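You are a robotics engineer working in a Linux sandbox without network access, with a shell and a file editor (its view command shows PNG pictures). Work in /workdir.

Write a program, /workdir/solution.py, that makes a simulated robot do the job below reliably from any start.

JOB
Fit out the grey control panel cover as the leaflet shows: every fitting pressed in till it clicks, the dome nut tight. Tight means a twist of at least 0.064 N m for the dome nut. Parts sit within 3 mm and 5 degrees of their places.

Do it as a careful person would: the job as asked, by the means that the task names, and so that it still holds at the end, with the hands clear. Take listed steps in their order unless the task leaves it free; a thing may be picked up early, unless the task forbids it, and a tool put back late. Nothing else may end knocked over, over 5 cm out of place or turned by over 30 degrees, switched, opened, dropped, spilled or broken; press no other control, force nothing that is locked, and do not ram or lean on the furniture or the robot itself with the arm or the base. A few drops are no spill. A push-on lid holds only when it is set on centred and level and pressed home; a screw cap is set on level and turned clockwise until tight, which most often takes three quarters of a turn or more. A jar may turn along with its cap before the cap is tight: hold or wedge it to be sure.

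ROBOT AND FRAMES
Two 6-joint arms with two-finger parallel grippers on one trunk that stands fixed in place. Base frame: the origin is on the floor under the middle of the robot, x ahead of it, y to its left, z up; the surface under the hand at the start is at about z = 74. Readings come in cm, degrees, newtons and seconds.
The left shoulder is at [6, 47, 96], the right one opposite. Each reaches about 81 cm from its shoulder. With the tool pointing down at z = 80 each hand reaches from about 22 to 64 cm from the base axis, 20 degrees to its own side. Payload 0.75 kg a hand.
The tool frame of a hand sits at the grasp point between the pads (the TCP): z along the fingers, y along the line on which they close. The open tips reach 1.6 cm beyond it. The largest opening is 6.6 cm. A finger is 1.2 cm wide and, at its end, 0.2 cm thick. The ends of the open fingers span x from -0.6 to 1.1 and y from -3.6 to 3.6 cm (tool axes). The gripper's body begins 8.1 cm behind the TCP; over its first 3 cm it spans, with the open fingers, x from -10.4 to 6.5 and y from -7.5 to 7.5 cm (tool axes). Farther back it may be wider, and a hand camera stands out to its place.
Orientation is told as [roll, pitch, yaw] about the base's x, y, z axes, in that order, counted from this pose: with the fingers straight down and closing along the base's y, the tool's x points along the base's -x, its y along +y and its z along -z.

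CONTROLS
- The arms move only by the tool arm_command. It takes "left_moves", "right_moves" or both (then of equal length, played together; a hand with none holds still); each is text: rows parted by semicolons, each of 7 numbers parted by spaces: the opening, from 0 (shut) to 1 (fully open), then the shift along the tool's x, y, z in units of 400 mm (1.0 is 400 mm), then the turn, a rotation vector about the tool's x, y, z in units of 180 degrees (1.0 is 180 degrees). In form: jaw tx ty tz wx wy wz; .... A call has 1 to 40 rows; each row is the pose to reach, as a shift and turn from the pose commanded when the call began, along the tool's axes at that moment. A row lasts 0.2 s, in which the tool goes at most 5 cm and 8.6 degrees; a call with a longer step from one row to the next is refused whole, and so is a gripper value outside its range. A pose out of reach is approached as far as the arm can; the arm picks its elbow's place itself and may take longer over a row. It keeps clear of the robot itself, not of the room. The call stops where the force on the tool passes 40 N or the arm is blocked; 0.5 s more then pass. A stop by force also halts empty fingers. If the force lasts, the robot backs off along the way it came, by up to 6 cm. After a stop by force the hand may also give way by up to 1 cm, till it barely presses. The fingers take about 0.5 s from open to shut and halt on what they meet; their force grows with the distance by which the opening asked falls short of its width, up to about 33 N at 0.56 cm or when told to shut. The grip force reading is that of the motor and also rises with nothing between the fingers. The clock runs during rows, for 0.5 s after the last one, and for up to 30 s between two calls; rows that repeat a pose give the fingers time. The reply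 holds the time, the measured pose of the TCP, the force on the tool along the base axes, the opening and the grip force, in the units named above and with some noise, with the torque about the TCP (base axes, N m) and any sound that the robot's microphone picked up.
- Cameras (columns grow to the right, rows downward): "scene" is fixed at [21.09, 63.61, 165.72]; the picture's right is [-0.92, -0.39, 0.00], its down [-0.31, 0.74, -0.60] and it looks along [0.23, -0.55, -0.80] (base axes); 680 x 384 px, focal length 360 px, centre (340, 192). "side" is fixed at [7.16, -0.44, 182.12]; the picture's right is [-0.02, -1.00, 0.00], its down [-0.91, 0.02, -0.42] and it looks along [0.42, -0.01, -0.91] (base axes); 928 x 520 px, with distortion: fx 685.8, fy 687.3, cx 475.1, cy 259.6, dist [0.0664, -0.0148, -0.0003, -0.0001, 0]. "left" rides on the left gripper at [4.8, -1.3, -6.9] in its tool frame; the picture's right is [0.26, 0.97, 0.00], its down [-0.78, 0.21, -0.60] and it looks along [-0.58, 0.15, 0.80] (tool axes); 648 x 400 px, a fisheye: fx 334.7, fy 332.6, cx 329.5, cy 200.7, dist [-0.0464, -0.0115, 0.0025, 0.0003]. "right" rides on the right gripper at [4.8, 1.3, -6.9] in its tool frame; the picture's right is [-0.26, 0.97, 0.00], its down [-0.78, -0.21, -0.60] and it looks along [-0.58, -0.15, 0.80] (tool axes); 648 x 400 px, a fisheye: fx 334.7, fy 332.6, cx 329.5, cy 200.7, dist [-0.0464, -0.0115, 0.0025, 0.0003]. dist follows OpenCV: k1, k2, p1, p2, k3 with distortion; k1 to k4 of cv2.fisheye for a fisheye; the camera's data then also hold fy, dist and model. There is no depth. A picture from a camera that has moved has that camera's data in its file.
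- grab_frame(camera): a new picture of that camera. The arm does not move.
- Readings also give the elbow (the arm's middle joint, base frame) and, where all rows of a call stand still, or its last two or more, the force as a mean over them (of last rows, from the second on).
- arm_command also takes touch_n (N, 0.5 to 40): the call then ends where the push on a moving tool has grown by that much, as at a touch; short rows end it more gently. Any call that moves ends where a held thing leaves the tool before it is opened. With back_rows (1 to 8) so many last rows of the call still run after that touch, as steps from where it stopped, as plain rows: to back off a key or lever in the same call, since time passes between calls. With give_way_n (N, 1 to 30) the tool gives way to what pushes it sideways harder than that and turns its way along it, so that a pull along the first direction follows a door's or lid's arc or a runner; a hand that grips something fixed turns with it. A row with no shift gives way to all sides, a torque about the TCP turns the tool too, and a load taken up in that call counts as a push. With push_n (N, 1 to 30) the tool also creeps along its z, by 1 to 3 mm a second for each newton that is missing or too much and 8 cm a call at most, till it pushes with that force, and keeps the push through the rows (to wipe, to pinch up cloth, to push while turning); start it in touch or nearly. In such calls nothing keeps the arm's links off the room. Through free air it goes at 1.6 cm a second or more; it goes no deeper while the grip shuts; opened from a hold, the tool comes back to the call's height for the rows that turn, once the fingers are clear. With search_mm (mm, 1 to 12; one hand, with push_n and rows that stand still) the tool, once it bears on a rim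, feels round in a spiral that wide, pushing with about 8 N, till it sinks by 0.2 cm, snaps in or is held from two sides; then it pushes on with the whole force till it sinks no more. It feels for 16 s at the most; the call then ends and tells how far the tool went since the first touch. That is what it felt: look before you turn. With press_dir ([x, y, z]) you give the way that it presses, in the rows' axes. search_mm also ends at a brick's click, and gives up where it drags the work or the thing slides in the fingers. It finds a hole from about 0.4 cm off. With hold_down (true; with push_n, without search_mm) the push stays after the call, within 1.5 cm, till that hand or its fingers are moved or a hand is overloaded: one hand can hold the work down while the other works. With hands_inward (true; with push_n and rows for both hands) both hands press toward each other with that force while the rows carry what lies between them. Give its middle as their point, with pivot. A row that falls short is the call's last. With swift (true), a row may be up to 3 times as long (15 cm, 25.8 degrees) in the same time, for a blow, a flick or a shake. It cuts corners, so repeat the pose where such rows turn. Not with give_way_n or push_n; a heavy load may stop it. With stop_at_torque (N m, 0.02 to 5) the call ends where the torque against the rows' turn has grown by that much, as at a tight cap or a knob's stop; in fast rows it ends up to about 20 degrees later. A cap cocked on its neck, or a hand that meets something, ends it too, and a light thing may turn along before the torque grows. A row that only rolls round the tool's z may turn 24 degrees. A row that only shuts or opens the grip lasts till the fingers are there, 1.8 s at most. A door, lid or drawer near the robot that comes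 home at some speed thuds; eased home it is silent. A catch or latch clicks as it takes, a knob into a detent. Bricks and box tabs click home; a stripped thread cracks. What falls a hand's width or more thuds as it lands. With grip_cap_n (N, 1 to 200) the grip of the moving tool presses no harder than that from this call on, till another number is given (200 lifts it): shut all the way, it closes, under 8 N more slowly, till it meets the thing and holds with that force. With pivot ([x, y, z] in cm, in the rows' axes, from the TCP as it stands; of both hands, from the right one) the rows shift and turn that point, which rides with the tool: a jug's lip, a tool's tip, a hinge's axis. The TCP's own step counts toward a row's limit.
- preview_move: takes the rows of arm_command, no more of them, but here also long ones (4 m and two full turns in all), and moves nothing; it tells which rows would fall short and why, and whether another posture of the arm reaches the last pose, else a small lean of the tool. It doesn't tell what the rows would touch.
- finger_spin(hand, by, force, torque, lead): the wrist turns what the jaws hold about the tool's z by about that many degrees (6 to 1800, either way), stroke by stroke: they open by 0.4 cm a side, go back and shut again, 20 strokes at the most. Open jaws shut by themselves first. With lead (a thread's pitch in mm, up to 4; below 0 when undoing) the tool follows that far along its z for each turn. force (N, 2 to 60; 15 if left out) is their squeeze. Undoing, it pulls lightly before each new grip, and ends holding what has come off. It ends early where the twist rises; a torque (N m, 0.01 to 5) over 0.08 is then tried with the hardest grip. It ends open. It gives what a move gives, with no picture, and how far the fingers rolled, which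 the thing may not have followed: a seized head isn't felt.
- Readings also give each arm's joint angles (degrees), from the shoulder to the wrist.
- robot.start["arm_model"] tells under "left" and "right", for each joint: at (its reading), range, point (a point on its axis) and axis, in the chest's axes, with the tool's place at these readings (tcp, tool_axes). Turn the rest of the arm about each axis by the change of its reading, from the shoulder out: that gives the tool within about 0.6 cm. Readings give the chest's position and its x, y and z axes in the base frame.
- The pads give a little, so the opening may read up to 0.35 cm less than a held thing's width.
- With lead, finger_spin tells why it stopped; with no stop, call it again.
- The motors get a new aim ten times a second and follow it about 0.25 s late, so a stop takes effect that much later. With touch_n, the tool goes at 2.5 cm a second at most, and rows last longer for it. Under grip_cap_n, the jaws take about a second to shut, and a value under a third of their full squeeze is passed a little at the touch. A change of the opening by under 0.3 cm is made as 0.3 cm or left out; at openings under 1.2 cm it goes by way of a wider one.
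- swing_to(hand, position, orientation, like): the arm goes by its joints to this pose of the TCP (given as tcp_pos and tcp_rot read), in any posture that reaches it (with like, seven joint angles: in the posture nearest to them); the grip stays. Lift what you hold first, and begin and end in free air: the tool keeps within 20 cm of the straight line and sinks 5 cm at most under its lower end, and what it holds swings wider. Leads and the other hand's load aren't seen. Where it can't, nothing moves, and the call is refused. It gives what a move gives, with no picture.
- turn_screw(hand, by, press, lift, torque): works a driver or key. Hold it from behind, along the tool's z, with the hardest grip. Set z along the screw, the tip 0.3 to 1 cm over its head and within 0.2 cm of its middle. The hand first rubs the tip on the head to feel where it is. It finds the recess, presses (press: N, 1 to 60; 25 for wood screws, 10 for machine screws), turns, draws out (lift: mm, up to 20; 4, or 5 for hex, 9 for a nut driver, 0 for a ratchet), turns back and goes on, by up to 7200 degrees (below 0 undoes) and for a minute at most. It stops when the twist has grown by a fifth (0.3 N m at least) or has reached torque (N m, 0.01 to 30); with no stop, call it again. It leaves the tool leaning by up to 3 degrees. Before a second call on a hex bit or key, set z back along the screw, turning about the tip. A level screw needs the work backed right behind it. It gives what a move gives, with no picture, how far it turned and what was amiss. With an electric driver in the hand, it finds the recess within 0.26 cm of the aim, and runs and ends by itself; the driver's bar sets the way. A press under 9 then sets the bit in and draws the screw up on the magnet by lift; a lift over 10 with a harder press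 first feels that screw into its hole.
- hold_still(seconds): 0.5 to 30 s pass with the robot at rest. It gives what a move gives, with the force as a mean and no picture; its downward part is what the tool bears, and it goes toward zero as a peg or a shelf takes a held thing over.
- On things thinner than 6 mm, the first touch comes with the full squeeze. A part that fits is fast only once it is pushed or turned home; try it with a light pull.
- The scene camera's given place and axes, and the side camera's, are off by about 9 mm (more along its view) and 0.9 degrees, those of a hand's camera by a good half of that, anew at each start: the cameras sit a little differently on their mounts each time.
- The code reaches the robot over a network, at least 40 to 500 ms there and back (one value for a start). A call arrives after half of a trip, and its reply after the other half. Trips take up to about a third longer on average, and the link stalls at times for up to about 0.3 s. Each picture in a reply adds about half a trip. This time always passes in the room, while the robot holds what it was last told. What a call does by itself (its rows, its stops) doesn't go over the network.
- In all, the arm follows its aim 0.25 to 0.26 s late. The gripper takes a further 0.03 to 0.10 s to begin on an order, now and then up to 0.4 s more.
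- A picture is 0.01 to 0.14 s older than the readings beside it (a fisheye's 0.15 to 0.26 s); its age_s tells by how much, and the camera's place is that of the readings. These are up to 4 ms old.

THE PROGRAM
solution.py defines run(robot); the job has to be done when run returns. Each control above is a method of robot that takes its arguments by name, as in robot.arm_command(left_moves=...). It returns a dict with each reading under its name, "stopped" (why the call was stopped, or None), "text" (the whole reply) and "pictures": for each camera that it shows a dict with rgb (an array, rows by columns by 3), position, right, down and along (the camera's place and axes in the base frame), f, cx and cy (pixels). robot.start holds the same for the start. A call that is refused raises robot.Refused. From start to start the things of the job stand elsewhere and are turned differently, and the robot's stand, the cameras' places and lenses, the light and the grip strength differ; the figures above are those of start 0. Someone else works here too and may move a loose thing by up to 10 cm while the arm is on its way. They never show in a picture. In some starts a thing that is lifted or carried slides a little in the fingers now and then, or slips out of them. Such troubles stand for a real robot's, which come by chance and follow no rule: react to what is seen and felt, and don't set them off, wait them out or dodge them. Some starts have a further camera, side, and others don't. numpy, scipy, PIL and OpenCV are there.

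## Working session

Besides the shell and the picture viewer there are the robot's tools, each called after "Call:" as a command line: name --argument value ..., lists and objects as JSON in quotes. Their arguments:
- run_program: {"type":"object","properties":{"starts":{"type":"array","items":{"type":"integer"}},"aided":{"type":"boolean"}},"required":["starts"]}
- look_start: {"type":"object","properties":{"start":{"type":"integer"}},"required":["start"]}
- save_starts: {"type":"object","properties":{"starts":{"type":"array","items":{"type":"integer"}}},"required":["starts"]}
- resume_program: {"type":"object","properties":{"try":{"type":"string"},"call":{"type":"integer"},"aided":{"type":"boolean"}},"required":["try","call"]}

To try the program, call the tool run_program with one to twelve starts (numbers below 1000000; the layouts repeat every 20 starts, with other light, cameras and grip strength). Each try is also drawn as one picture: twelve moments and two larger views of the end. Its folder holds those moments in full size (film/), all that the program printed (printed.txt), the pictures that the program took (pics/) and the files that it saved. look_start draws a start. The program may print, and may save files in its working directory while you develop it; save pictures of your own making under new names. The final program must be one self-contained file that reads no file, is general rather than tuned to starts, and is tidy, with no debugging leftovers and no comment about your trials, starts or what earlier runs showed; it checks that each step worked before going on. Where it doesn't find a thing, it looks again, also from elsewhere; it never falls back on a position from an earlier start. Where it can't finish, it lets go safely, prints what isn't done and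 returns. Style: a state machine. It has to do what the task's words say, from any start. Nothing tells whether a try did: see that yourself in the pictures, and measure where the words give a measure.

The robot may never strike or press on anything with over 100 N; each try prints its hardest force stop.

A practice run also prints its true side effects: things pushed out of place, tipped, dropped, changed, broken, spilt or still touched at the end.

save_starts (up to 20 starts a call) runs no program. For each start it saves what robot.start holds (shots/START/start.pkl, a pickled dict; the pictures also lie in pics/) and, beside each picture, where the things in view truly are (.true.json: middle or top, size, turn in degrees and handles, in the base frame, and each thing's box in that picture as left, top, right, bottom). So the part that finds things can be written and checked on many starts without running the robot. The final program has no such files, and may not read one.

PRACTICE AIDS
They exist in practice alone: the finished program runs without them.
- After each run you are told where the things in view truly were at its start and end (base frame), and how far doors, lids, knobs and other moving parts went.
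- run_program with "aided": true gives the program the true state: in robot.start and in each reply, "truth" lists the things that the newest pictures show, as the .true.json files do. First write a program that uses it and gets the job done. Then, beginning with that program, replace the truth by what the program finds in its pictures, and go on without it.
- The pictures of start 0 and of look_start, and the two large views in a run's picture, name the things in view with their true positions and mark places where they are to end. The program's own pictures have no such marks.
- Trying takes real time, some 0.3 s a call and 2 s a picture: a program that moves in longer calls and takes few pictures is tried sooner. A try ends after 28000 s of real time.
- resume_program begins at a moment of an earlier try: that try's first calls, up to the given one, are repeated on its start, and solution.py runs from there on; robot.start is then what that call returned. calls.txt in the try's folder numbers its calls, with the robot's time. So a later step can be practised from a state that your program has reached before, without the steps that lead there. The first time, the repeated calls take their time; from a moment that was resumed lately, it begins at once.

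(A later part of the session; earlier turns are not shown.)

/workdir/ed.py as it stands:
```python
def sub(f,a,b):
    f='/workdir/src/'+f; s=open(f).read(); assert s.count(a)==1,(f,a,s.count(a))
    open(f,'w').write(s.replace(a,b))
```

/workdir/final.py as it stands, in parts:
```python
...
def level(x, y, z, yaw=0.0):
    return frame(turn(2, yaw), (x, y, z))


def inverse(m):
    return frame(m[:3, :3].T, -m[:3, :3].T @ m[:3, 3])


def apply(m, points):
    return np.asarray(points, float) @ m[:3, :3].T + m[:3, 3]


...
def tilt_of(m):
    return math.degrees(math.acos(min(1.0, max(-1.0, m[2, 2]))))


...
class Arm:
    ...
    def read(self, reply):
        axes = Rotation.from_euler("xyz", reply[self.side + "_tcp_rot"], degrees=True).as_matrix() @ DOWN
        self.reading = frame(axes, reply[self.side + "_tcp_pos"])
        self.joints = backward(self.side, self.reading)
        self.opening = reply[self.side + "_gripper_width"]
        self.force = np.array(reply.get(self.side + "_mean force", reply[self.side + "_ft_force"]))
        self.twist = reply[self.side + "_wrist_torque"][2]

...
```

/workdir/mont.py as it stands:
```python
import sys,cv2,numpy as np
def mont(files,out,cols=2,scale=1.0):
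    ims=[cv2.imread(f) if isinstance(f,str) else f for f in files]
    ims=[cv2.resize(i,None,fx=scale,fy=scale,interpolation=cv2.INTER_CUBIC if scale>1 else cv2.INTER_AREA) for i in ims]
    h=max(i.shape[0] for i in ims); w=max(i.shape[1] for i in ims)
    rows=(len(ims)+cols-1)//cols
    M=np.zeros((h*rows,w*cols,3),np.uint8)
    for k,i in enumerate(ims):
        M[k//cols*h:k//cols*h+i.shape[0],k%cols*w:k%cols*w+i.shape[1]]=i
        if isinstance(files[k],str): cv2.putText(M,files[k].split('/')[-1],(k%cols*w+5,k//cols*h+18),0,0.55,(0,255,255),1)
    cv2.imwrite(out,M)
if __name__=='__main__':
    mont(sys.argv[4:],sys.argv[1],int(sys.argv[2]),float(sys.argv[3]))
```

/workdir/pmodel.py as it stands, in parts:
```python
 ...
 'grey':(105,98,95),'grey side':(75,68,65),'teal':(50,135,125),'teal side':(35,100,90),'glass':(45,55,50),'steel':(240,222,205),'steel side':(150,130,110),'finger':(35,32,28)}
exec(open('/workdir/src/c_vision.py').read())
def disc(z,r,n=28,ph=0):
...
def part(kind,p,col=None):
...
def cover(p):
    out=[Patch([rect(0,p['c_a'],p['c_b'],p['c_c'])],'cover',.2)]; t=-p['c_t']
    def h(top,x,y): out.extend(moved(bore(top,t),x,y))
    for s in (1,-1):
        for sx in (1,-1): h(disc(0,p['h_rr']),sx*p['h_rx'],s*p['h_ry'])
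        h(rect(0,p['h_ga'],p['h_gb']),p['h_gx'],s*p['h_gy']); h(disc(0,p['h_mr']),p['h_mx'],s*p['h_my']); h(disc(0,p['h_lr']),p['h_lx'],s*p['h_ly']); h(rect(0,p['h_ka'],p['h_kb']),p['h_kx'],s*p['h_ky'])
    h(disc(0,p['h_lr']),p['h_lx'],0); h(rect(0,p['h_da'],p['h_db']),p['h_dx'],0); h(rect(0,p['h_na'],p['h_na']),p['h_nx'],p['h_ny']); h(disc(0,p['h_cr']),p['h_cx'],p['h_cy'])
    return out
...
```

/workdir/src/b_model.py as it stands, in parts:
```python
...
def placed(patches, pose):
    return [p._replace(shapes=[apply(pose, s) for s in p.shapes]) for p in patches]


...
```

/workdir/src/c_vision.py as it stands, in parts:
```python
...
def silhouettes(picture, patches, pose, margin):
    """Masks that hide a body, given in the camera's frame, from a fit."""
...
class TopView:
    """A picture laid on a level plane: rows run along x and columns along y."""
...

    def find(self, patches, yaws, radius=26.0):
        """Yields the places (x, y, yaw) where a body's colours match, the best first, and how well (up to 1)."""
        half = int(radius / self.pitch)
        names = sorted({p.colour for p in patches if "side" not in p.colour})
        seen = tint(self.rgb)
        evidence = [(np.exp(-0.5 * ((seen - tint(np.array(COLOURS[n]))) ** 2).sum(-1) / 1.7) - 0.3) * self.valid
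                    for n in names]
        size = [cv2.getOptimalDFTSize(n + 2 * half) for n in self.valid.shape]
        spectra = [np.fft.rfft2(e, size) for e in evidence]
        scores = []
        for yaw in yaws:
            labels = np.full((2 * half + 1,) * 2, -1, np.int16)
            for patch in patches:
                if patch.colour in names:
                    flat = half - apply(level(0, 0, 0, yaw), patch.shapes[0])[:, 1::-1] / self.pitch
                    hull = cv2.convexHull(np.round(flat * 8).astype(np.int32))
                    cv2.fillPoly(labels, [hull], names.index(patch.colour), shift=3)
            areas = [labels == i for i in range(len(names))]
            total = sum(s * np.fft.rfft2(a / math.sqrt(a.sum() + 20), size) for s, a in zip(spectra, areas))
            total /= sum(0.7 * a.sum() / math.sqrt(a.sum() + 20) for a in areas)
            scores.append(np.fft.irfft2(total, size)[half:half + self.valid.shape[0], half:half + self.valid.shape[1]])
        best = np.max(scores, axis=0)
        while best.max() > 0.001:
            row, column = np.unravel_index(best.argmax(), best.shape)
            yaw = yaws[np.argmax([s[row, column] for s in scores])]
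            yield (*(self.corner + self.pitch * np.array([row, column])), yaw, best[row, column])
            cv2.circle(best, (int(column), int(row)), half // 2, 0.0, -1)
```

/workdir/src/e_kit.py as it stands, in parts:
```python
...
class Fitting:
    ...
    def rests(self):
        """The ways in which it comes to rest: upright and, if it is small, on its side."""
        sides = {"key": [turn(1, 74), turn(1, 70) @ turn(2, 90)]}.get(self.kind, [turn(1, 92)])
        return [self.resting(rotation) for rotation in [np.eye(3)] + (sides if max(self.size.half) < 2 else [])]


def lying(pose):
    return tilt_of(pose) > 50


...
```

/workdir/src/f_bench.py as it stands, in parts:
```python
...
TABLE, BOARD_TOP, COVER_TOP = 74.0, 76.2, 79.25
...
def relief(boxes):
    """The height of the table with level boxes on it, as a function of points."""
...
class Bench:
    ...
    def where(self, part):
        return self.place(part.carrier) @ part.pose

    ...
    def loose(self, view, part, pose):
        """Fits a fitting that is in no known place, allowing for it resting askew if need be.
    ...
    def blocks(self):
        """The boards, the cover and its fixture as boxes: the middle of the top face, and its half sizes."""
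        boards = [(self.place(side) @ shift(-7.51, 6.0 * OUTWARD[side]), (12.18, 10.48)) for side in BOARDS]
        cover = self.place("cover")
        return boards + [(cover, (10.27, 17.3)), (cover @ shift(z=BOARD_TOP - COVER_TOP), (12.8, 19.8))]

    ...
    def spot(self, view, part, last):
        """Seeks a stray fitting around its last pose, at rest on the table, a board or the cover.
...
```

```bash
cd /workdir && cat src/d_arms.py src/f_bench.py
```

```text
# -------------------------------------------------------------------- arms

FULL_OPENING = 6.59
CRUISE = 85.5                                # height of the fingertips on their way
SAG = np.array([0.0, -0.35, -0.15, 0.0, 0.0, 0.0])       # how far a motor's aim leads its joint at rest
PLAY = np.array([0.1, 0.85, 0.5, 0.15, 0.25, 0.15])      # and by how much more while it moves
STIFFNESS = np.array([43.0, 265.0, 227.0, 10.4, 37.0, 10.4])     # of the joints, N m per radian


class Survey:
    """A Kalman filter over the zero errors of the joints and over the places
    (x, y, z, yaw) of the two boards and the cover."""

    ZEROS = {"left": slice(0, 6), "right": slice(6, 12)}
    PLACES = {"left": slice(12, 16), "right": slice(16, 20), "cover": slice(20, 24)}
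    NOISE = np.array([0.1, 0.1, 0.1, 0.3, 0.3, 0.3])

    def __init__(self):
        self.state = np.zeros(24)
        self.covariance = np.diag(np.r_[np.tile([1.5, 1.2, 1.5, 3.0, 3.0, 2.0], 2), np.ones(12)] ** 2)

    def zero(self, side):
        return self.state[self.ZEROS[side]]

    def place(self, name):
        return level(*self.state[self.PLACES[name]])

    def locate(self, name, place, spread):
        """Forgets where a thing was and starts again from a rough place."""
        slot = self.PLACES[name]
        self.state[slot] = place
        self.covariance[slot, :] = self.covariance[:, slot] = 0.0
        self.covariance[slot, slot] = np.diag(np.square(spread))

    def _mismatch(self, state, arm, name, seen):
        """The twist about the fingertips from where a thing should be to where it was seen."""
        hand = forward(arm.side, arm.joints + state[self.ZEROS[arm.side]])
        pivot = shift(*apply(hand, FINGERTIP))
        return to_twist(inverse(pivot) @ hand @ seen @ inverse(level(*state[self.PLACES[name]])) @ pivot)

    def _slope(self, state, arm, name, seen):
        base, slope = self._mismatch(state, arm, name, seen), np.zeros((6, 24))
        for i in np.r_[self.ZEROS[arm.side], self.PLACES[name]]:
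            slope[:, i] = (self._mismatch(state + 1e-4 * np.eye(24)[i], arm, name, seen) - base) / 1e-4
        return base, slope

    def spread(self, arm, name):
        """How far a thing may be seen off its place, as a twist about the fingertips."""
        _, slope = self._slope(self.state, arm, name, inverse(arm.pose) @ self.place(name))
        return np.sqrt(np.diag(slope @ self.covariance @ slope.T) + self.NOISE ** 2)

    def loosen(self, name, distance):
        """Allows for a thing having been nudged."""
        slot = self.PLACES[name]
        self.covariance[slot, slot] += np.diag(np.square([distance, distance, 0.0, 3 * distance]))

    def surprise(self, arm, name, seen, covariance):
        """How many standard deviations lie between a sighting and what was expected."""
        mismatch, slope = self._slope(self.state, arm, name, seen)
        total = slope @ self.covariance @ slope.T + covariance + np.diag(self.NOISE ** 2)
        return math.sqrt(mismatch @ np.linalg.solve(total, mismatch))

    def update(self, arm, name, seen, covariance):
        state = self.state
        for _ in range(3):
            mismatch, slope = self._slope(state, arm, name, seen)
            total = slope @ self.covariance @ slope.T + covariance + np.diag(self.NOISE ** 2)
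            gain = self.covariance @ slope.T @ np.linalg.inv(total)
            state = self.state - gain @ (mismatch + slope @ (self.state - state))
        self.state, self.covariance = state, self.covariance - gain @ total @ gain.T


class Arm:
    """One arm. Goals are true poses: the joints' zero errors and their
    friction are allowed for on the way to the motors."""

    def __init__(self, robot, side, survey):
        self.robot, self.side, self.survey = robot, side, survey
        self.read(robot.start)
        self.aim, self.slack = self.joints + SAG, np.zeros(6)
        self.jaw = min(self.opening, FULL_OPENING)
        self.mount = None                    # the tool's pose in its camera's frame
        self.sounds = []                     # fittings snapping in and popping out

    def read(self, reply):
        axes = Rotation.from_euler("xyz", reply[self.side + "_tcp_rot"], degrees=True).as_matrix() @ DOWN
        self.reading = frame(axes, reply[self.side + "_tcp_pos"])
        self.joints = backward(self.side, self.reading)
        self.opening = reply[self.side + "_gripper_width"]
        self.force = np.array(reply.get(self.side + "_mean force", reply[self.side + "_ft_force"]))
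        self.twist = reply[self.side + "_wrist_torque"][2]

    @property
    def pose(self):
        return forward(self.side, self.joints + self.survey.zero(self.side))

    @property
    def tip(self):
        return apply(self.pose, FINGERTIP)

    def joints_for(self, pose):
        return backward(self.side, pose) - self.survey.zero(self.side)

    def send(self, aims, **options):
        """Plays the motors' aims as rows, with more rows where a step is too long."""
        path = [(self.aim, forward(self.side, self.aim))]
        for aim in aims:
            start = path[-1][0]
            step = to_twist(inverse(path[-1][1]) @ forward(self.side, aim))
            most = 22.0 if np.array_equal(aim[:5], start[:5]) else 7.8
            angle = max(np.linalg.norm(step[3:]), np.abs(aim - start).max())
            count = 1 + int(max(np.linalg.norm(step[:3]) / 4.5, angle / most))
            path += [(q, forward(self.side, q)) for q in np.linspace(start, aim, count + 1)[1:]]
        for first in range(0, len(path) - 1, 40):
            base, rows = inverse(path[first][1]), []
            for self.aim, pose in path[first + 1:first + 41]:
                twist = to_twist(base @ pose) / (40, 40, 40, 180, 180, 180)
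                rows.append(" ".join(f"{value:.6f}" for value in (self.jaw / FULL_OPENING, *twist)))
            reply = self.robot.arm_command(**{self.side + "_moves": ";".join(rows)}, **options)
            self.read(reply)
            self.sounds += [sound for sound in ("snap", "pop") if sound in reply["text"].partition("heard")[2]]
            if reply["stopped"]:
                self.aim = self.joints + SAG + PLAY * self.slack
                break
        return reply

    def follow(self, path, push=0.0):
        """Moves through a list of joint readings, leading each joint by its friction,
        and then pushes straight down with a force (N)."""
        previous, aims = self.joints, []
        for q in path:
            self.slack = np.clip(self.slack + (q - previous) / (0.03 + 0.1 * PLAY), -1, 1)
            aims.append(q + SAG + PLAY * self.slack)
            previous = q
        if push:
            aims += [aims[-1] + self.yielding((0, 0, -force)) for force in np.linspace(0, push, 4)[1:]]
        return self.send(aims + aims[-1:])

    def glide(self, path):
        """Follows a path that ends in free air, and learns from where the joints come to rest."""
        before = self.joints
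        reply = self.follow(path)
        lead = self.aim - self.joints - SAG
        stuck = np.abs(self.joints - before) < 0.1
        self.slack = np.where(stuck, np.clip(lead / PLAY, -1, 1), self.slack)
        far = np.abs(self.joints - before).max() > 8
        self.aim = self.aim - (0.8 if far else 0.4) * (lead - PLAY * self.slack)
        return reply

    def line(self, start, goal, step):
        distance = np.linalg.norm(to_twist(inverse(start) @ goal) * (1, 1, 1, 0.4, 0.4, 0.4))
        distance = max(distance, 0.35 * np.abs(backward(self.side, goal) - backward(self.side, start))[:3].max())
        return [self.joints_for(between(start, goal, f)) for f in np.linspace(0, 1, 2 + int(distance / step))[1:]]

    def move(self, goal, step=1.0):
        """Goes straight to a pose in free air."""
        return self.glide(self.line(self.pose, goal, step))

    def reach(self, goal, step=0.2):
        """Goes straight and slowly to a pose, expecting to touch something."""
        return self.follow(self.line(self.pose, goal, step))

    def lean(self, force):
        """Bears straight down with a force (N) on what the hand touches, and pushes no other way."""
        self.slack = np.zeros(6)
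        return self.send([self.joints + SAG + self.yielding((0, 0, -force))] * 2)

    def settle(self, goal, sideways, upward, tries=4):
        """Goes straight to a pose, and again until the fingertips are that near it."""
        for _ in range(tries):
            self.move(goal)
            miss = self.tip - apply(goal, FINGERTIP)
            if np.hypot(*miss[:2]) < sideways and abs(miss[2]) < upward:
                return True
        return False

    def travel(self, goal, height=CRUISE, path=()):
        """Rises, swings over by the joints and comes down on the goal from above."""
        start = forward(self.side, path[-1] + self.survey.zero(self.side)) if len(path) else self.pose
        low, high = (apply(p, FINGERTIP)[2] for p in (start, goal))
        up, over = shift(z=max(height - low, 0.0)) @ start, shift(z=max(height - high, 1.0)) @ goal
        a, b = backward(self.side, up), backward(self.side, over)
        count = 3 + int(max(np.linalg.norm(up[:3, 3] - over[:3, 3]) / 3.2, np.abs(b - a).max() / 6.0))
        swing = [forward(self.side, a + (b - a) * (f - 0.1 * math.sin(2 * math.pi * f)))
                 for f in np.linspace(0, 1, count + 1)[1:]]
        swing = [self.joints_for(shift(z=max(height - apply(p, FINGERTIP)[2], 0.0)) @ p) for p in swing]
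        down = self.line(over, goal, 1.5)
        return self.glide(list(path) + self.line(start, up, 2.0) + swing + down + down[-1:])

    def grip(self, opening, rows=2, **options):
        self.jaw = min(opening, FULL_OPENING)
        return self.send([self.aim] * rows, **options)

    def yielding(self, force):
        """How far the joints give, in degrees, when the fingertips push with a force (N)."""
        lever = tip_jacobian(self.side, self.joints) * 0.573
        return np.degrees(lever.T @ force / STIFFNESS)
# --------------------------------------------------------------- the bench

TABLE, BOARD_TOP, COVER_TOP = 74.0, 76.2, 79.25
OUTWARD = {"left": 1, "right": -1}


def relief(boxes):
    """The height of the table with level boxes on it, as a function of points."""
    poses, halves = np.array([pose for pose, _ in boxes]), np.array([half for _, half in boxes])

    def heights(points):
        local = np.einsum("bnk,bkj->bnj", points[:, :2] - poses[:, None, :2, 3], poses[:, :2, :2])
        return np.where((np.abs(local) < halves[:, None]).all(2), poses[:, 2, 3, None], TABLE).max(0)
    return heights


class View:
    """A picture from the camera of a hand at rest, with that hand's fingers masked."""

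    def __init__(self, robot, arm):
        arm.send([arm.aim])
        self.picture = Picture(robot.grab_frame(camera=arm.side)["pictures"][arm.side])
        self.arm, self.hand = arm, arm.pose
        self.masks = [] if arm.mount is None else silhouettes(self.picture, fingers(arm.opening), arm.mount, 3)

    @property
    def camera(self):
        return self.hand @ inverse(self.arm.mount)

    def hide(self, held):
        """Masks the fitting in the hand as well."""
        self.masks += silhouettes(self.picture, held.whole, self.arm.mount @ held.pose, 3)


class Bench:
    """What is known of the work: where the boards, the cover and the fittings are."""

    def __init__(self, robot):
        self.robot, self.survey = robot, Survey()
        self.arms = {side: Arm(robot, side, self.survey) for side in ("left", "right")}
        self.parts = [Fitting(*entry) for entry in KIT]
        self.found = set()                   # the boards and the cover, once they have been seen

    def on(self, carrier):
        return [part for part in self.parts if part.carrier == carrier]

    def under(self, part):
        """The fitting that another one is seated on."""
        return next(other for other in self.parts if other.kind == STANDS_ON[part.kind])

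    def place(self, carrier):
        return np.eye(4) if carrier == "table" else self.survey.place(carrier)

    def where(self, part):
        return self.place(part.carrier) @ part.pose

    def put(self, part, carrier, pose):
        part.carrier, part.pose = carrier, inverse(self.place(carrier)) @ pose

    def bodies(self, carrier, eye):
        """A board or the cover and the fittings on it, the farthest from the eye first."""
        base = BOARDS.get(carrier) or [Patch([COVER], "cover", 0.2 if eye[2] > 18 else 0.0)] + [
            patch for part in self.parts if part.kind not in STANDS_ON for patch in placed(hole(part.kind), part.seat)]
        parts = sorted(self.on(carrier), key=lambda p: (p.pose[2, 3] > 0.5, -math.dist(p.pose[:2, 3], eye[:2])))
        return [(base, np.eye(4))] + [(part.looks, part.pose) for part in parts], parts

    def calibrate(self, view):
        """Finds how the camera sits on its hand from the outlines of the fingers."""
        arm, best = view.arm, (0.0, None)
        given = inverse(view.picture.pose) @ arm.reading
        for depth in (0.0, 0.8, -0.8, 1.6, -1.6):
            guess = shift(z=depth) @ given
            motion, _, drawing = fit(view.picture, [(fingers(arm.opening), guess)], [0], np.eye(4),
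                                     (0.4, 0.4, 0.6, 0.4, 0.4, 0.4), reaches=(14, 10, 7, 5, 3, 2), coarse=True)
            best = max(best, (drawing.score, motion @ guess), key=lambda entry: entry[0])
            if best[0] > 0.85:
                break
        if best[0] > 0.7:
            arm.mount = best[1]
            view.masks = silhouettes(view.picture, fingers(arm.opening), arm.mount, 3)
        return best[0] > 0.7

    def search(self, view, carrier):
        """Seeks a board or the cover anywhere in a view. Returns its pose, or None."""
        if carrier == "cover":
            height, x, y, yaws = COVER_TOP, (30, 72), (-25, 35), range(-20, 21, 5)
        else:
            height, x, y, yaws = BOARD_TOP, (20, 90), sorted((0, 70 * OUTWARD[carrier])), range(-60, 61, 5)
        patches = [patch for body, pose in self.bodies(carrier, np.zeros(3))[0] for patch in placed(body, pose)]
        top = TopView(view.picture, view.camera, height, view.masks, 0.4, x, y)
        for x, y, yaw, _ in itertools.islice(top.find(patches, yaws), 2):
            pose = self.measure(view, carrier, level(x, y, height, yaw))
            if pose is not None:
                return pose
        return None

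    def measure(self, view, carrier, guess=None, focus=None):
        """The pose of a board or the cover as this view shows it, or None.
        The survey learns from it. A guess stands for a thing that is not yet known."""
        arm, to_camera = view.arm, inverse(view.camera)
        if guess is None:
            pose, spread = self.place(carrier), 1.5 * self.survey.spread(arm, carrier)
            pivot = shift(*apply(view.hand, FINGERTIP))
        else:
            pose, spread = guess, np.array([1.0, 1.0, 1.2, 3.0, 3.0, 3.0])
            pivot = shift(*apply(guess, (-7, 6 * OUTWARD[carrier], 0) if carrier in BOARDS else (0, 0, 0)))
        bodies, _ = self.bodies(carrier, apply(inverse(pose), view.camera[:3, 3]))
        bodies = [(patches, to_camera @ pose @ own) for patches, own in bodies]
        focus, fits = None if focus is None else apply(to_camera @ pose, focus), []
        for spread in (spread, np.maximum(2 * spread, (0.6, 0.6, 0.6, 1.5, 1.5, 1.5))):
            fits.append(fit(view.picture, bodies, range(len(bodies)), to_camera @ pivot, spread, view.masks,
                            coarse=spread[:3].max() > 0.3, focus=focus))
            if fits[-1][2].score > 0.6:
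                break
        motion, covariance, drawing = max(fits, key=lambda result: result[2].score)
        view.drawing = drawing  # dev
        if drawing.score < (0.48 if guess is None else 0.55):
            return None
        seen = inverse(arm.mount) @ motion @ to_camera @ pose
        if guess is not None:
            self.survey.locate(carrier, (*guess[:3, 3], yaw_of(guess)), (5.0, 5.0, 0.3, 10.0))
            arms = np.cross(pivot[:3, 3] - apply(view.hand, FINGERTIP), np.eye(3)).T * math.pi / 180
            carry = np.block([[np.eye(3), arms], [np.zeros((3, 3)), np.eye(3)]])
            covariance = carry @ covariance @ carry.T
        self.survey.loosen(carrier, 0.04)
        view.surprise = self.survey.surprise(arm, carrier, seen, covariance)  # dev
        if self.survey.surprise(arm, carrier, seen, covariance) > 6:
            self.survey.loosen(carrier, 2.0)
            if drawing.score < 0.6 or self.survey.surprise(arm, carrier, seen, covariance) > 6:
                return None
        self.survey.update(arm, carrier, seen, covariance)
        self.found.add(carrier)
        view.hand = arm.pose
        return view.hand @ seen

    def measure_around(self, view, part):
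        """Measures what a fitting is on without that fitting, which may be out of place."""
        masks = view.masks
        view.masks = masks + silhouettes(view.picture, part.looks, inverse(view.camera) @ self.where(part), 12)
        pose = self.measure(view, part.carrier)
        view.masks = masks
        return pose

    def refine(self, view, part, base, spread):
        """Fits one fitting alone, on a board or the cover whose pose is known.
        Returns its pose and how well it matched."""
        to_camera = inverse(view.camera)
        bodies, parts = self.bodies(part.carrier, apply(inverse(base), view.camera[:3, 3]))
        bodies = [(patches, to_camera @ base @ own) for patches, own in bodies]
        index = 1 + parts.index(part)
        motion, _, drawing = fit(view.picture, bodies, [index], bodies[index][1], spread, view.masks,
                                 reaches=(6, 4, 3, 2), coarse=spread[0] > 0.15)
        view.drawing = drawing  # dev
        return view.camera @ motion @ bodies[index][1], drawing.score

    def loose(self, view, part, pose):
        """Fits a fitting that is in no known place, allowing for it resting askew if need be.
        Returns its pose and how well it matched."""
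        to_camera, play, fits = inverse(view.camera), 6.0 if lying(pose) else part.play, []
        for spread, penalty in (((0.4, 0.4, 0.03, 0.1, 0.1, play), 0.0), ((0.5, 0.5, 0.6, 9.0, 9.0, play), 0.1)):
            motion, _, drawing = fit(view.picture, [(part.whole, to_camera @ pose)], [0], to_camera @ shift(*pose[:3, 3]),
                                     spread, view.masks, reaches=(6, 4, 3, 2), coarse=True, alone=True)
            fits.append((view.camera @ motion @ to_camera @ pose, drawing.score - penalty))
            if not fits[1:] or fits[1][1] > fits[0][1]: view.drawing = drawing  # dev
            if drawing.score > 0.8:
                break
        return max(fits, key=lambda result: result[1])

    def in_hand(self, view, part):
        """The pose of the held fitting in the hand, allowing for it having slid or tipped if need be."""
        mount, best, most = view.arm.mount, part.pose, 0.3
        for spread in ((0.12, 0.03, 0.07, 0.5, 2.5, 0.5), (0.35, 0.05, 0.35, 1.0, 12.0, 1.0)):
            motion, _, drawing = fit(view.picture, [(part.whole, mount @ part.pose)], [0], mount @ shift(*FINGERTIP),
                                     spread, view.masks, reaches=(6, 4, 3, 2), coarse=True, alone=True)
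            note("held %.2f" % drawing.score, to_twist(shift(*-FINGERTIP) @ inverse(mount) @ motion @ mount @ shift(*FINGERTIP)))  # dev
            if drawing.score > most:
                best, most = inverse(mount) @ motion @ mount @ part.pose, drawing.score + 0.1
                view.drawing = drawing  # dev
            if drawing.score > 0.8:
                break
        return best

    def blocks(self):
        """The boards, the cover and its fixture as boxes: the middle of the top face, and its half sizes."""
        boards = [(self.place(side) @ shift(-7.51, 6.0 * OUTWARD[side]), (12.18, 10.48)) for side in BOARDS]
        cover = self.place("cover")
        return boards + [(cover, (10.27, 17.3)), (cover @ shift(z=BOARD_TOP - COVER_TOP), (12.8, 19.8))]

    def room(self, part):
        """A test of whether a hand, so wide open, keeps clear of everything but this fitting."""
        boxes = self.blocks() + [(self.where(other) @ shift(z=other.size.height), (other.size.half * 2)[:2])
                                 for other in self.parts if other is not part and other.carrier in self.found]
        floor = relief(boxes)

        def free(hand, opening):
            points = apply(hand, hand_points(min(opening, FULL_OPENING)))
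            return (points[:, 2] > floor(points)).all()
        return free

    def spot(self, view, part, last):
        """Seeks a stray fitting around its last pose, at rest on the table, a board or the cover.
        Returns its pose, or None."""
        to_camera, masks, floor = inverse(view.camera), list(view.masks), relief(self.blocks())
        for other in self.parts:
            if other is not part and other.carrier in self.found:
                masks += silhouettes(view.picture, other.looks, to_camera @ self.where(other), 2)
        faces = [patch._replace(colour=patch.colour.split()[0]) for patch in part.whole if patch.trust >= 0.7
                 and len(patch.shapes) == 1 and patch.colour != "board side"]
        best, most = None, 0.55
        for height, rest in itertools.product((TABLE, BOARD_TOP, COVER_TOP), part.rests()):
            yaws = range(0, 360, 15) if lying(rest) else [0] if part.round else sorted(range(-90, 90, 10), key=abs)
            top = TopView(view.picture, view.camera, height + rest[2, 3] + 0.7 * part.size.height * rest[2, 2], masks,
                          0.15, *(last[:2, 3:] + (-20, 20)))
            for x, y, yaw, likeness in itertools.islice(top.find(placed(faces, rest), yaw_of(last) + np.array(yaws), 6.0), 4):
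                pose = level(x, y, height, yaw) @ rest
                if likeness > 0.2 and abs(floor(pose[None, :3, 3])[0] - height) < 1:
                    pose, score = self.loose(view, part, pose)
                    note("spot", height, "%.0f" % tilt_of(rest), np.array([x, y, yaw]), pose[:3, 3], "%.0f %.2f %.2f" % (tilt_of(pose), likeness, score))  # dev
                    if score * min(0.7 + likeness / 2, 1) > most:
                        best, most = pose, score * min(0.7 + likeness / 2, 1)
        return best
```

```bash
cd /workdir && cat t19.py dropx.py rp.py plt.py; cat build.py; cat drv.py | head -80
```

```text
from rp import *
import lib
NAME={'rivet':'push rivet','grille':'vent grille','grommet':'rubber grommet','key':'push key','gland':'cable gland','bezel':'display bezel','collar':'stop collar'}
def cases():
    for s in (121,126,132):
        run='030_start%d'%s; h=hist(run); prev=h[14][2].get('truth') ; 
        for n,f in states(run,'dropped'):
            m=next(k for k in range(n+1,n+8) if h[k][0]=='grab_frame')
            yield run,n,m,f
ims=[]
sel=sys.argv[1:]
for i,(run,n,m,f) in enumerate(cases()):
    if sel and str(i) not in sel: continue
    j=load(f); p=j.part; b=j.bench; last=j.arm.pose@p.pose; h=hist(run)
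    v=view_at(run,j,m); p.carrier=None
    if sel: lib.note=lambda *a:print('   ',*a)
    t0=time.time(); pose=b.spot(v,p,last); dt=time.time()-t0
    name=NAME.get(p.kind,'lamp lens' if 'lamp' in p.kind else '')
    T=[x for x in h[m][2]['truth'] if x['name']==name]
    if pose is not None:
        c=apply(pose,(0,0,(p.size.height-p.size.peg)/2))
        t=min(T,key=lambda x:math.dist(x['centre'],c)) if T else None
        print(i,p.kind,c,'%.0f'%tilt_of(pose),'' if t is None else 'err %s tilt %d'%(c-t['centre'],t['tilt']),'%.1fs'%dt)
        b.loose(v,p,pose); q=v.picture.project(apply(inverse(v.camera),c)); im=crop(overlay(v.drawing,2),*(q*2),160,130,1)
    else:
        print(i,p.kind,'NONE',last[:2,3],[(x['centre'],x['tilt']) for x in T if math.dist(x['centre'][:2],last[:2,3])<22]); im=cv2.resize(v.picture.data['rgb'][:,:,::-1],(160,130))
    ims.append(cv2.putText(im.copy(),str(i),(2,12),0,0.45,(255,255,255)))
grid(ims,10)
import sys; sys.path.insert(0,'/workdir')
from drv import *
def hook(job,R,state):
    if state.__name__=='draw_nearer': job.part.done=True; return job.choose
    if state.__name__!='carry': return
    def drop():
        part,arm=job.part,job.arm
        rng=np.random.default_rng(R.n+start_no()); frac=rng.uniform(0.1,0.85); real=R._r.arm_command; info={}
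        def cmd(**kw):
            key=arm.side+'_moves'; rows=kw[key].split(';')
            if 'k' not in info:
                k=info['k']=int(frac*len(rows)); info['aims']=None
            else: k=0
            kw[key]=';'.join(r if i<k else ' '.join(['%.4f'%min(1,(arm.opening0+0.8)/FULL_OPENING)]+r.split()[1:]) for i,r in enumerate(rows[:info['k']+3]))
            rep=R.__getattr__('arm_command')(**kw)
            raise StopIteration(rep)
        arm.opening0=arm.opening
        R.arm_command=cmd
        try: job.carry()
        except StopIteration as e: rep=e.args[0]
        del R.arm_command
        arm.read(rep)
        # find the commanded pose again
        kw=R.hist[-1][2]; last=np.array(kw[arm.side+'_moves'].split(';')[-1].split()[1:],float)*(40,40,40,180,180,180)
        arm.aim=backward(arm.side,forward(arm.side,job.aim0)@from_twist(last))
        pose=arm.pose@part.pose
        R.say('RESULT DROP',part.kind,pose[:3,3],'row',info['k'])
        R.keep((job,'seek'),'_dropped')
        arm.jaw=FULL_OPENING; outward=outward_from(arm.side,pose[:3,3])
        for back in (10,):
            point=np.r_[pose[:2,3],92.0]-back*outward; point[0]=max(point[0],28)
            arm.travel(facing_out(arm.side,point)); v=View(R,arm)
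            t=[x for x in R.hist[-1][3].get('truth',[]) if math.dist(x['centre'][:2],pose[:2,3])<14 and (x['tilt']>1 or abs(x['centre'][2]-76.2)>0.45)]
            R.say('truth',[(x['name'],x['centre'],x['tilt'],x['foot_top_z']) for x in t])
        part.done=True; part.carrier='lost'
        return job.choose
    job.aim0=job.arm.aim
    return drop
def run(robot): drive(robot,hook=hook)
# replay helpers
from lib import *
import functools
class U(pickle.Unpickler):
    def persistent_load(self,i): return None
@functools.lru_cache(None)
def hist(run): return {n:(name,kw,rep) for n,name,kw,rep in pickle.load(open('runs/%s/hist.pkl'%run,'rb'))}
@functools.lru_cache(None)
def picmap(run):
    files=[f for f in sorted(glob.glob('runs/%s/pics/*.png'%run),key=lambda f:int(os.path.basename(f).split('_')[0])) if not os.path.basename(f).startswith('000')]
    calls=[n for n,(name,kw,rep) in hist(run).items() if name=='grab_frame']
    assert len(files)==len(calls),(len(files),len(calls))
    return dict(zip(calls,files))
def picdata(run,n):
    f=picmap(run)[n]; d=json.load(open(f[:-4]+'.json')); d['rgb']=cv2.imread(f)[:,:,::-1].copy(); return d
class Fake:
    def __init__(s,run,n): s.run,s.n=run,n
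    def grab_frame(s,camera): return {'pictures':{camera:picdata(s.run,s.n)}}
def states(run,name): return sorted((int(os.path.basename(f).split('_')[0]),f) for f in glob.glob('runs/%s/st/*_%s.pkl'%(run,name)))
def load(f):
    job=U(open(f,'rb')).load()[0]
    for p in job.bench.parts:
        fresh=Fitting(p.step,p.kind,'left',(0,0),p.seat[:2,3]); p.looks,p.whole,p.size=fresh.looks,fresh.whole,fresh.size
    return job
def crop(im,x,y,w=80,h=60,s=6):
    x=int(np.clip(x,w//2,im.shape[1]-w//2)); y=int(np.clip(y,h//2,im.shape[0]-h//2))
    return cv2.resize(im[y-h//2:y+h//2,x-w//2:x+w//2],None,fx=s,fy=s,interpolation=cv2.INTER_CUBIC)
def grid(ims,cols,out='v/a.png'):
    ims=list(ims)+[np.zeros_like(ims[0])]*(-len(ims)%cols)
    cv2.imwrite(out,np.vstack([np.hstack(ims[i:i+cols]) for i in range(0,len(ims),cols)]))
import lib
lib.note=lambda *a:None; lib.sketch=lambda *a:None
def view_at(run,job,n):
    h=hist(run); side=h[n][1]['camera']; arm=job.bench.arms[side]
    arm.read(h[n-1][2]); arm.send=lambda *a,**k:None
    return View(Fake(run,n),arm)
def sights(run):
    """(job, picture number) for the first picture of each approach"""
    h=hist(run)
    for n,f in states(run,'approach'):
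        m=next((k for k in range(n+1,n+8) if k in h and h[k][0]=='grab_frame'),None)
        if m: yield load(f),m
from rp import *
import lib
L=pickle.load(open('layouts.pkl','rb'))
lib.note=lambda *a:None
start=pickle.load(open(sorted(glob.glob('shots/*/start.pkl'))[0],'rb'))
class Rb: pass
rb=Rb(); rb.start=start
def plan_all(k,jit=None):
    job=Job(rb); job.use=lambda s:None; b=job.bench; out=[]
    for n in ('left','right'):
        m=L[(k,'side',n)] if (k,'side',n) in L else L[(k,'scene',n)]
        b.survey.locate(n,(*m[:3,3],yaw_of(m)),(1,1,1,1))
    b.survey.locate('cover',(53.3,5.0,79.2,0),(1,1,1,1))
    while True:
        st=job.choose()
        if st.__name__=='finish': break
        p=job.part; pl=job.plan
        if st.__name__=='draw_nearer':
            side,place=p.carrier,b.where(p)[:3,3]
            d=np.clip(math.dist(place[:2],SHOULDER[side][:2])-56,2,10); by=-d*outward_from(side,apply(b.place(side),(*HANDLE[side],0)))
            out.append('DRAG%s%.0f'%(side[0],d)); 
            if side in job.dragged: p.setbacks+=3
            job.dragged[side]=by; b.survey.state[b.survey.PLACES[side]][:3]+=by; continue
        if st.__name__=='give_up': out.append('GIVEUP '+p.kind); p.done=True; continue
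        h=hand_on(b.where(p)@pl.source,pl.grasp); wx=min((h[:3,3]-HAND*h[:3,2])[0],(h[:3,3]-12*h[:3,2])[0])
        if pl.cost>7 or wx<27: out.append('%s%s:%s%.0f/%d/x%.0f'%(p.kind[:3],'>%.0f'%yaw_of(job.relay) if job.relay is not None else '',pl.side[0],pl.cost,pl.grasp.lean,wx))
        if job.relay is not None: b.put(p,'table',job.relay)
        else: p.done=True; p.carrier='cover'; p.pose=p.seat
    return out
if __name__=='__main__':
    for k in (map(int,sys.argv[1:]) if sys.argv[1:] else range(20)): print(k,' '.join(plan_all(k)),flush=True)
# joins src/ into one file without the development lines
import glob,re,sys,ast
head='''"""Fits out the control panel cover as its leaflet shows.

The hand cameras find the two parts boards, the cover and each fitting by laying
drawn outlines on their pictures. A state machine (Job) then takes the fittings in
the leaflet's order, feels each into its hole, presses it in until it clicks, and
screws the dome nut tight.
"""

import itertools
import math
from collections import namedtuple

import cv2
import numpy as np
from scipy.spatial.transform import Rotation
'''
tail='''def run(robot):
    state = Job(robot).survey
    while state is not None:
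        state = state()
'''
parts=[head]
for f in sorted(glob.glob('/workdir/src/[a-z]_*.py')):
    parts.append(''.join(l for l in open(f) if not l.rstrip().endswith('# dev')).strip('\n')+'\n')
parts.append(tail)
text='\n\n'.join(parts)
ast.parse(text)
assert 'note(' not in text and 'sketch(' not in text and '# dev' not in text
open(sys.argv[1] if len(sys.argv)>1 else '/workdir/final.py','w').write(text)
print(len(text.splitlines()),'lines')
# development driver: runs the state machine with logging
import lib
from rec import *
def drive(robot,setup=None,resume=None,hook=None):
    R=Rec(robot); lib.note=R.say; lib.sketch=R.show
    try:
        if resume:
            job,name=R.load(resume); state=getattr(job,name)
            for a in job.bench.arms.values(): a.read(robot.start)
        else: job=Job(R); state=job.survey
        if setup: state=setup(job,R) or state
        while state:
            name=state.__name__
            R.say('== '+name); R.keep((job,name),'_'+name)
            if hook: state=hook(job,R,state) or state
            if name in ('give_up','seek'): R.grab_frame(camera='side' if 'side' in robot.start['pictures'] else 'scene')
            state=state()
            if name=='give_up':
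                job.part.done=True; job.part.carrier='lost'; state=job.choose
    except Exception: R.say(traceback.format_exc()); print('crashed')
    R.close()
def start_no(): return int(os.getcwd().split('start')[-1])
```

```bash
cd /workdir && time python3 t19.py 2>&1 | cut -c1-150; cat lib.py | head -60
```

```text
0 rivet [52.92 23.92 76.88] 92 err [-0.38  0.32 -0.42] tilt 71 0.4s
1 rivet [33.   37.27 77.35] 0 err [-1.2   0.37  1.35] tilt 0 0.6s
2 rivet [ 44.72 -19.28  75.15] 0 err [ 0.62  0.62 -2.15] tilt 0 0.5s
3 rivet [ 45.03 -19.78  75.15] 0 err [ 0.93  0.12 -2.15] tilt 0 0.4s
4 grille NONE [58.57 -9.99] [([65.7, -24.1, 75.0], 0)]
5 grommet [52.78 -8.31 80.64] 92 err [-0.62  0.19  0.84] tilt 25 1.0s
6 grille NONE [53.74 33.49] [([51.5, 36.0, 77.1], 14)]
7 grommet [44.27 44.19 77.15] 0 err [-0.73  0.19  0.05] tilt 0 0.9s
8 green lamp [53.24  6.18 80.65] 0 err [-0.56  0.28  0.05] tilt 0 0.5s
9 yellow lamp NONE [52.74 18.02] [([53.8, 5.9, 80.6], 0)]
10 red lamp [ 49.42 -23.72  77.6 ] 0 err [-1.08 -0.02  1.2 ] tilt 0 0.5s
11 key NONE [48.61 -9.27] [([51.8, -18.6, 75.2], 74)]
12 key [38.71 33.57 77.52] 0 err [-1.39  0.07  1.32] tilt 0 1.7s
13 gland NONE [42.48 34.68] [([39.4, 39.4, 77.7], 0)]
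14 bezel [57.5   7.09 80.25] 0 err [-0.5   0.19  0.05] tilt 0 0.5s
15 collar NONE [ 50.69 -26.94] [([48.7, -34.7, 77.0], 0)]
16 stop button [ 45.29 -17.97  75.49] 79  0.9s
17 window [43.11 -6.04 80.27] 0  0.3s
18 nut NONE [47.79 14.25] []
19 rivet [49.77 27.71 75.15] 0 err [ 0.47 -0.39  0.05] tilt 180 0.4s
20 rivet [50.38 27.28 74.84] 92 err [ 1.08 -0.82 -0.26] tilt 180 0.5s
21 rivet [ 54.89 -14.83  77.35] 0 err [ 0.19 -0.43 -0.45] tilt 0 0.4s
22 rivet [ 55.07 -14.97  77.35] 0 err [ 0.37 -0.57 -0.45] tilt 0 0.5s
23 grille NONE [ 60.23 -23.71] [([60.1, -23.9, 76.2], 0)]
24 grommet [ 53.51 -10.26  80.2 ] 0 err [ 0.11 -0.66  0.1 ] tilt 0 0.8s
25 grille NONE [58.47 35.13] [([57.6, 36.6, 76.2], 0)]
26 grommet [53.64 17.82 80.05] 2 err [ 0.34 -0.58  0.15] tilt 28 1.4s
27 green lamp NONE [54.94  7.56] []
28 yellow lamp [55.16 10.97 80.65] 0 err [ 0.56 -0.63  0.05] tilt 0 0.9s
29 red lamp NONE [33.01  2.94] [([33.7, -1.7, 75.4], 163)]
30 key [49.67 -7.09 80.57] 0 err [ 0.07 -0.59  0.07] tilt 0 2.3s
31 key [46.29 31.23 77.32] 74 err [ 0.99 -0.37 -0.08] tilt 74 1.4s
32 gland [49.76 19.82 80.8 ] 0 err [ 0.66 -0.48  0.1 ] tilt 0 0.8s
33 bezel [62.24 17.83 80.25] 0 err [ 0.54 -0.77  0.05] tilt 0 0.8s
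34 collar [ 49.61 -18.01  74.85] 0 err [ 0.21 -0.41 -0.55] tilt 30 0.1s
35 stop button [ 43.5  -35.7   77.75] 0  0.4s
36 window [38.51 -1.15 75.02] 0  0.5s
37 nut NONE [48.93 13.44] []
38 rivet [50.12 26.62 74.84] 92 err [-0.48  0.02  0.04] tilt 92 0.4s
39 rivet [50.01 27.01 74.84] 92 err [-0.59  0.41  0.04] tilt 92 0.6s
40 rivet [ 58.19 -10.54  80.4 ] 0 err [-0.41  0.06 -0.  ] tilt 0 0.4s
41 rivet [ 38.97 -19.97  77.35] 0 err [-0.33 -0.17  0.05] tilt 0 0.7s
42 grille [ 50.5  -27.61  77.2 ] 0 err [-0.8   0.09  1.  ] tilt 0 0.9s
43 grommet [ 48.35 -23.52  77.15] 0 err [-0.15  0.08  0.05] tilt 0 1.0s
44 grille NONE [58.33 14.74] [([58.7, 14.4, 79.7], 10)]
45 grommet [57.   27.42 75.39] 92 err [-0.5   0.32  0.19] tilt 90 1.3s
46 green lamp [58.19 35.2  77.6 ] 0 err [-0.41  0.2   0.  ] tilt 0 0.7s
47 yellow lamp NONE [54.46  9.37] [([57.3, 29.7, 77.2], 96)]
48 red lamp [ 45.35 -21.79  77.6 ] 0 err [0.05 0.01 0.  ] tilt 0 0.5s
49 key [ 46.13 -11.68  80.57] 0 err [-0.07  0.02  0.07] tilt 0 1.5s
50 key [52.55 29.99 77.53] 0 err [-0.45  0.09  0.03] tilt 0 1.4s
51 gland [48.96 17.33 80.8 ] 0 err [-0.54  0.43  0.1 ] tilt 0 1.3s
52 bezel NONE [62.18 10.93] [([72.6, 24.0, 75.0], 180)]
53 collar [ 49.82 -18.77  74.85] 0 err [0.02 0.13 0.05] tilt 0 0.2s
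54 stop button [48.35 -5.39 80.8 ] 0  0.8s
55 window NONE [38.36 -2.11] []
56 nut [49.22 44.48 77.1 ] 0  1.5s
import os; os.environ["OMP_NUM_THREADS"]="1"
import itertools, math, numpy as np, cv2, glob, pickle, json, time, sys
from collections import namedtuple
from scipy.spatial.transform import Rotation
np.set_printoptions(precision=2,suppress=True,linewidth=200)
for _f in sorted(glob.glob('/workdir/src/[a-z]_*.py')): exec(compile(open(_f).read(),_f,'exec'))
from mont import mont
def overlay(dr,scale=1.5):
    im=cv2.resize(dr.picture.data['rgb'][:,:,::-1],None,fx=scale,fy=scale,interpolation=cv2.INTER_CUBIC).copy()
    m=getattr(dr,'matched',np.ones(len(dr.pixels),bool))
    for p,ok in zip(dr.pixels,m): cv2.circle(im,tuple(np.round(((p+.5)*scale-.5)*8).astype(int)),8,(0,255,0) if ok else (0,0,255),-1,cv2.LINE_AA,3)
    return im
cv2.setNumThreads(1)
import types
View.drawing=types.SimpleNamespace(score=-1)
real	0m49.789s
user	0m48.907s
sys	0m0.864s
```

```bash
cd /workdir && cat ed.py && python3 - <<'E'
from ed import sub
sub('src/c_vision.py','''    def find(self, patches, yaws, radius=26.0):
        """Yields the places (x, y, yaw) where a body's colours match, the best first, and how well (up to 1)."""
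''','''    def find(self, patches, yaws, radius=26.0, rim=0):
        """Yields the places (x, y, yaw) where a body's colours match, the best first, and how well (up to 1).
        With a `rim` (pixels), the same colours just around the body count against it."""
''')
sub('src/c_vision.py','''            total = sum(s * np.fft.rfft2(a / math.sqrt(a.sum() + 20), size) for s, a in zip(spectra, areas))
''','''            around = (cv2.dilate((labels >= 0).astype(np.uint8), None, iterations=rim) > 0) & (labels < 0)
            kernels = [(a - around * a.sum() / (around.sum() + 1)) / math.sqrt(a.sum() + 20) for a in areas]
            total = sum(s * np.fft.rfft2(k, size) for s, k in zip(spectra, kernels))
''')
s=open('src/f_bench.py').read()
i=s.index('    def spot(self')
s=s[:i]+'''    def spot(self, view, part, last, distance):
        """Seeks a stray fitting within a distance of its last pose, at rest on the table, a board or the cover.
        Returns its pose, or None."""
        to_camera, masks, floor = inverse(view.camera), list(view.masks), relief(self.blocks())
        for other in self.parts:
            if other is not part and other.carrier in self.found:
                masks += silhouettes(view.picture, other.looks, to_camera @ self.where(other), 2)
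        faces = [patch._replace(colour=patch.colour.split()[0]) for patch in part.whole
                 if patch.trust > 0 and len(patch.shapes) == 1 and patch.colour != "board side"]
        likely = []
        for height, rest in itertools.product((TABLE, BOARD_TOP, COVER_TOP), part.rests()):
            yaws = [0] if part.round and abs(rest[2, 2]) > 0.9 else range(0, 360 if lying(rest) else 180, 10)
            top = TopView(view.picture, view.camera, height + apply(rest, (0, 0, 0.8 * part.size.height))[2], masks,
                          0.15, *(last[:2, 3:] + (-distance, distance)))
            for x, y, yaw, likeness in itertools.islice(top.find(placed(faces, rest), yaws, 7.0, 4), 6):
                if abs(floor(np.array([[x, y, 0]]))[0] - height) < 1:
                    likely.append((likeness, level(x, y, height, yaw) @ rest))
        best, most = None, 0.8
        for likeness, pose in sorted(likely, key=lambda entry: -entry[0])[:7]:
            pose, score = self.loose(view, part, pose)
            note("spot", pose[:3, 3], "%.0f %.2f %.2f" % (tilt_of(pose), likeness, score))  # dev
            if score + min(likeness, 0.6) > most:
                best, most = pose, score + min(likeness, 0.6)
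        return best
'''
open('src/f_bench.py','w').write(s)
E
sed -i 's/b.spot(v,p,last)/b.spot(v,p,last,22)/' t19.py; time python3 t19.py 2>&1 | cut -c1-130
```

```text
def sub(f,a,b):
    f='/workdir/src/'+f; s=open(f).read(); assert s.count(a)==1,(f,a,s.count(a))
    open(f,'w').write(s.replace(a,b))
Traceback (most recent call last):
  File "/workdir/t19.py", line 17, in <module>
    t0=time.time(); pose=b.spot(v,p,last,22); dt=time.time()-t0
                         ~~~~~~^^^^^^^^^^^^^
TypeError: Bench.spot() takes 4 positional arguments but 5 were givenTraceback (most recent call last):
  File "<stdin>", line 2, in <module>
  File "/workdir/ed.py", line 2, in sub
    f='/workdir/src/'+f; s=open(f).read(); assert s.count(a)==1,(f,a,s.count(a))
                           ~~~~^^^
FileNotFoundError: [Errno 2] No such file or directory: '/workdir/src/src/c_vision.py'

real	0m0.851s
user	0m0.670s
sys	0m0.084s
```

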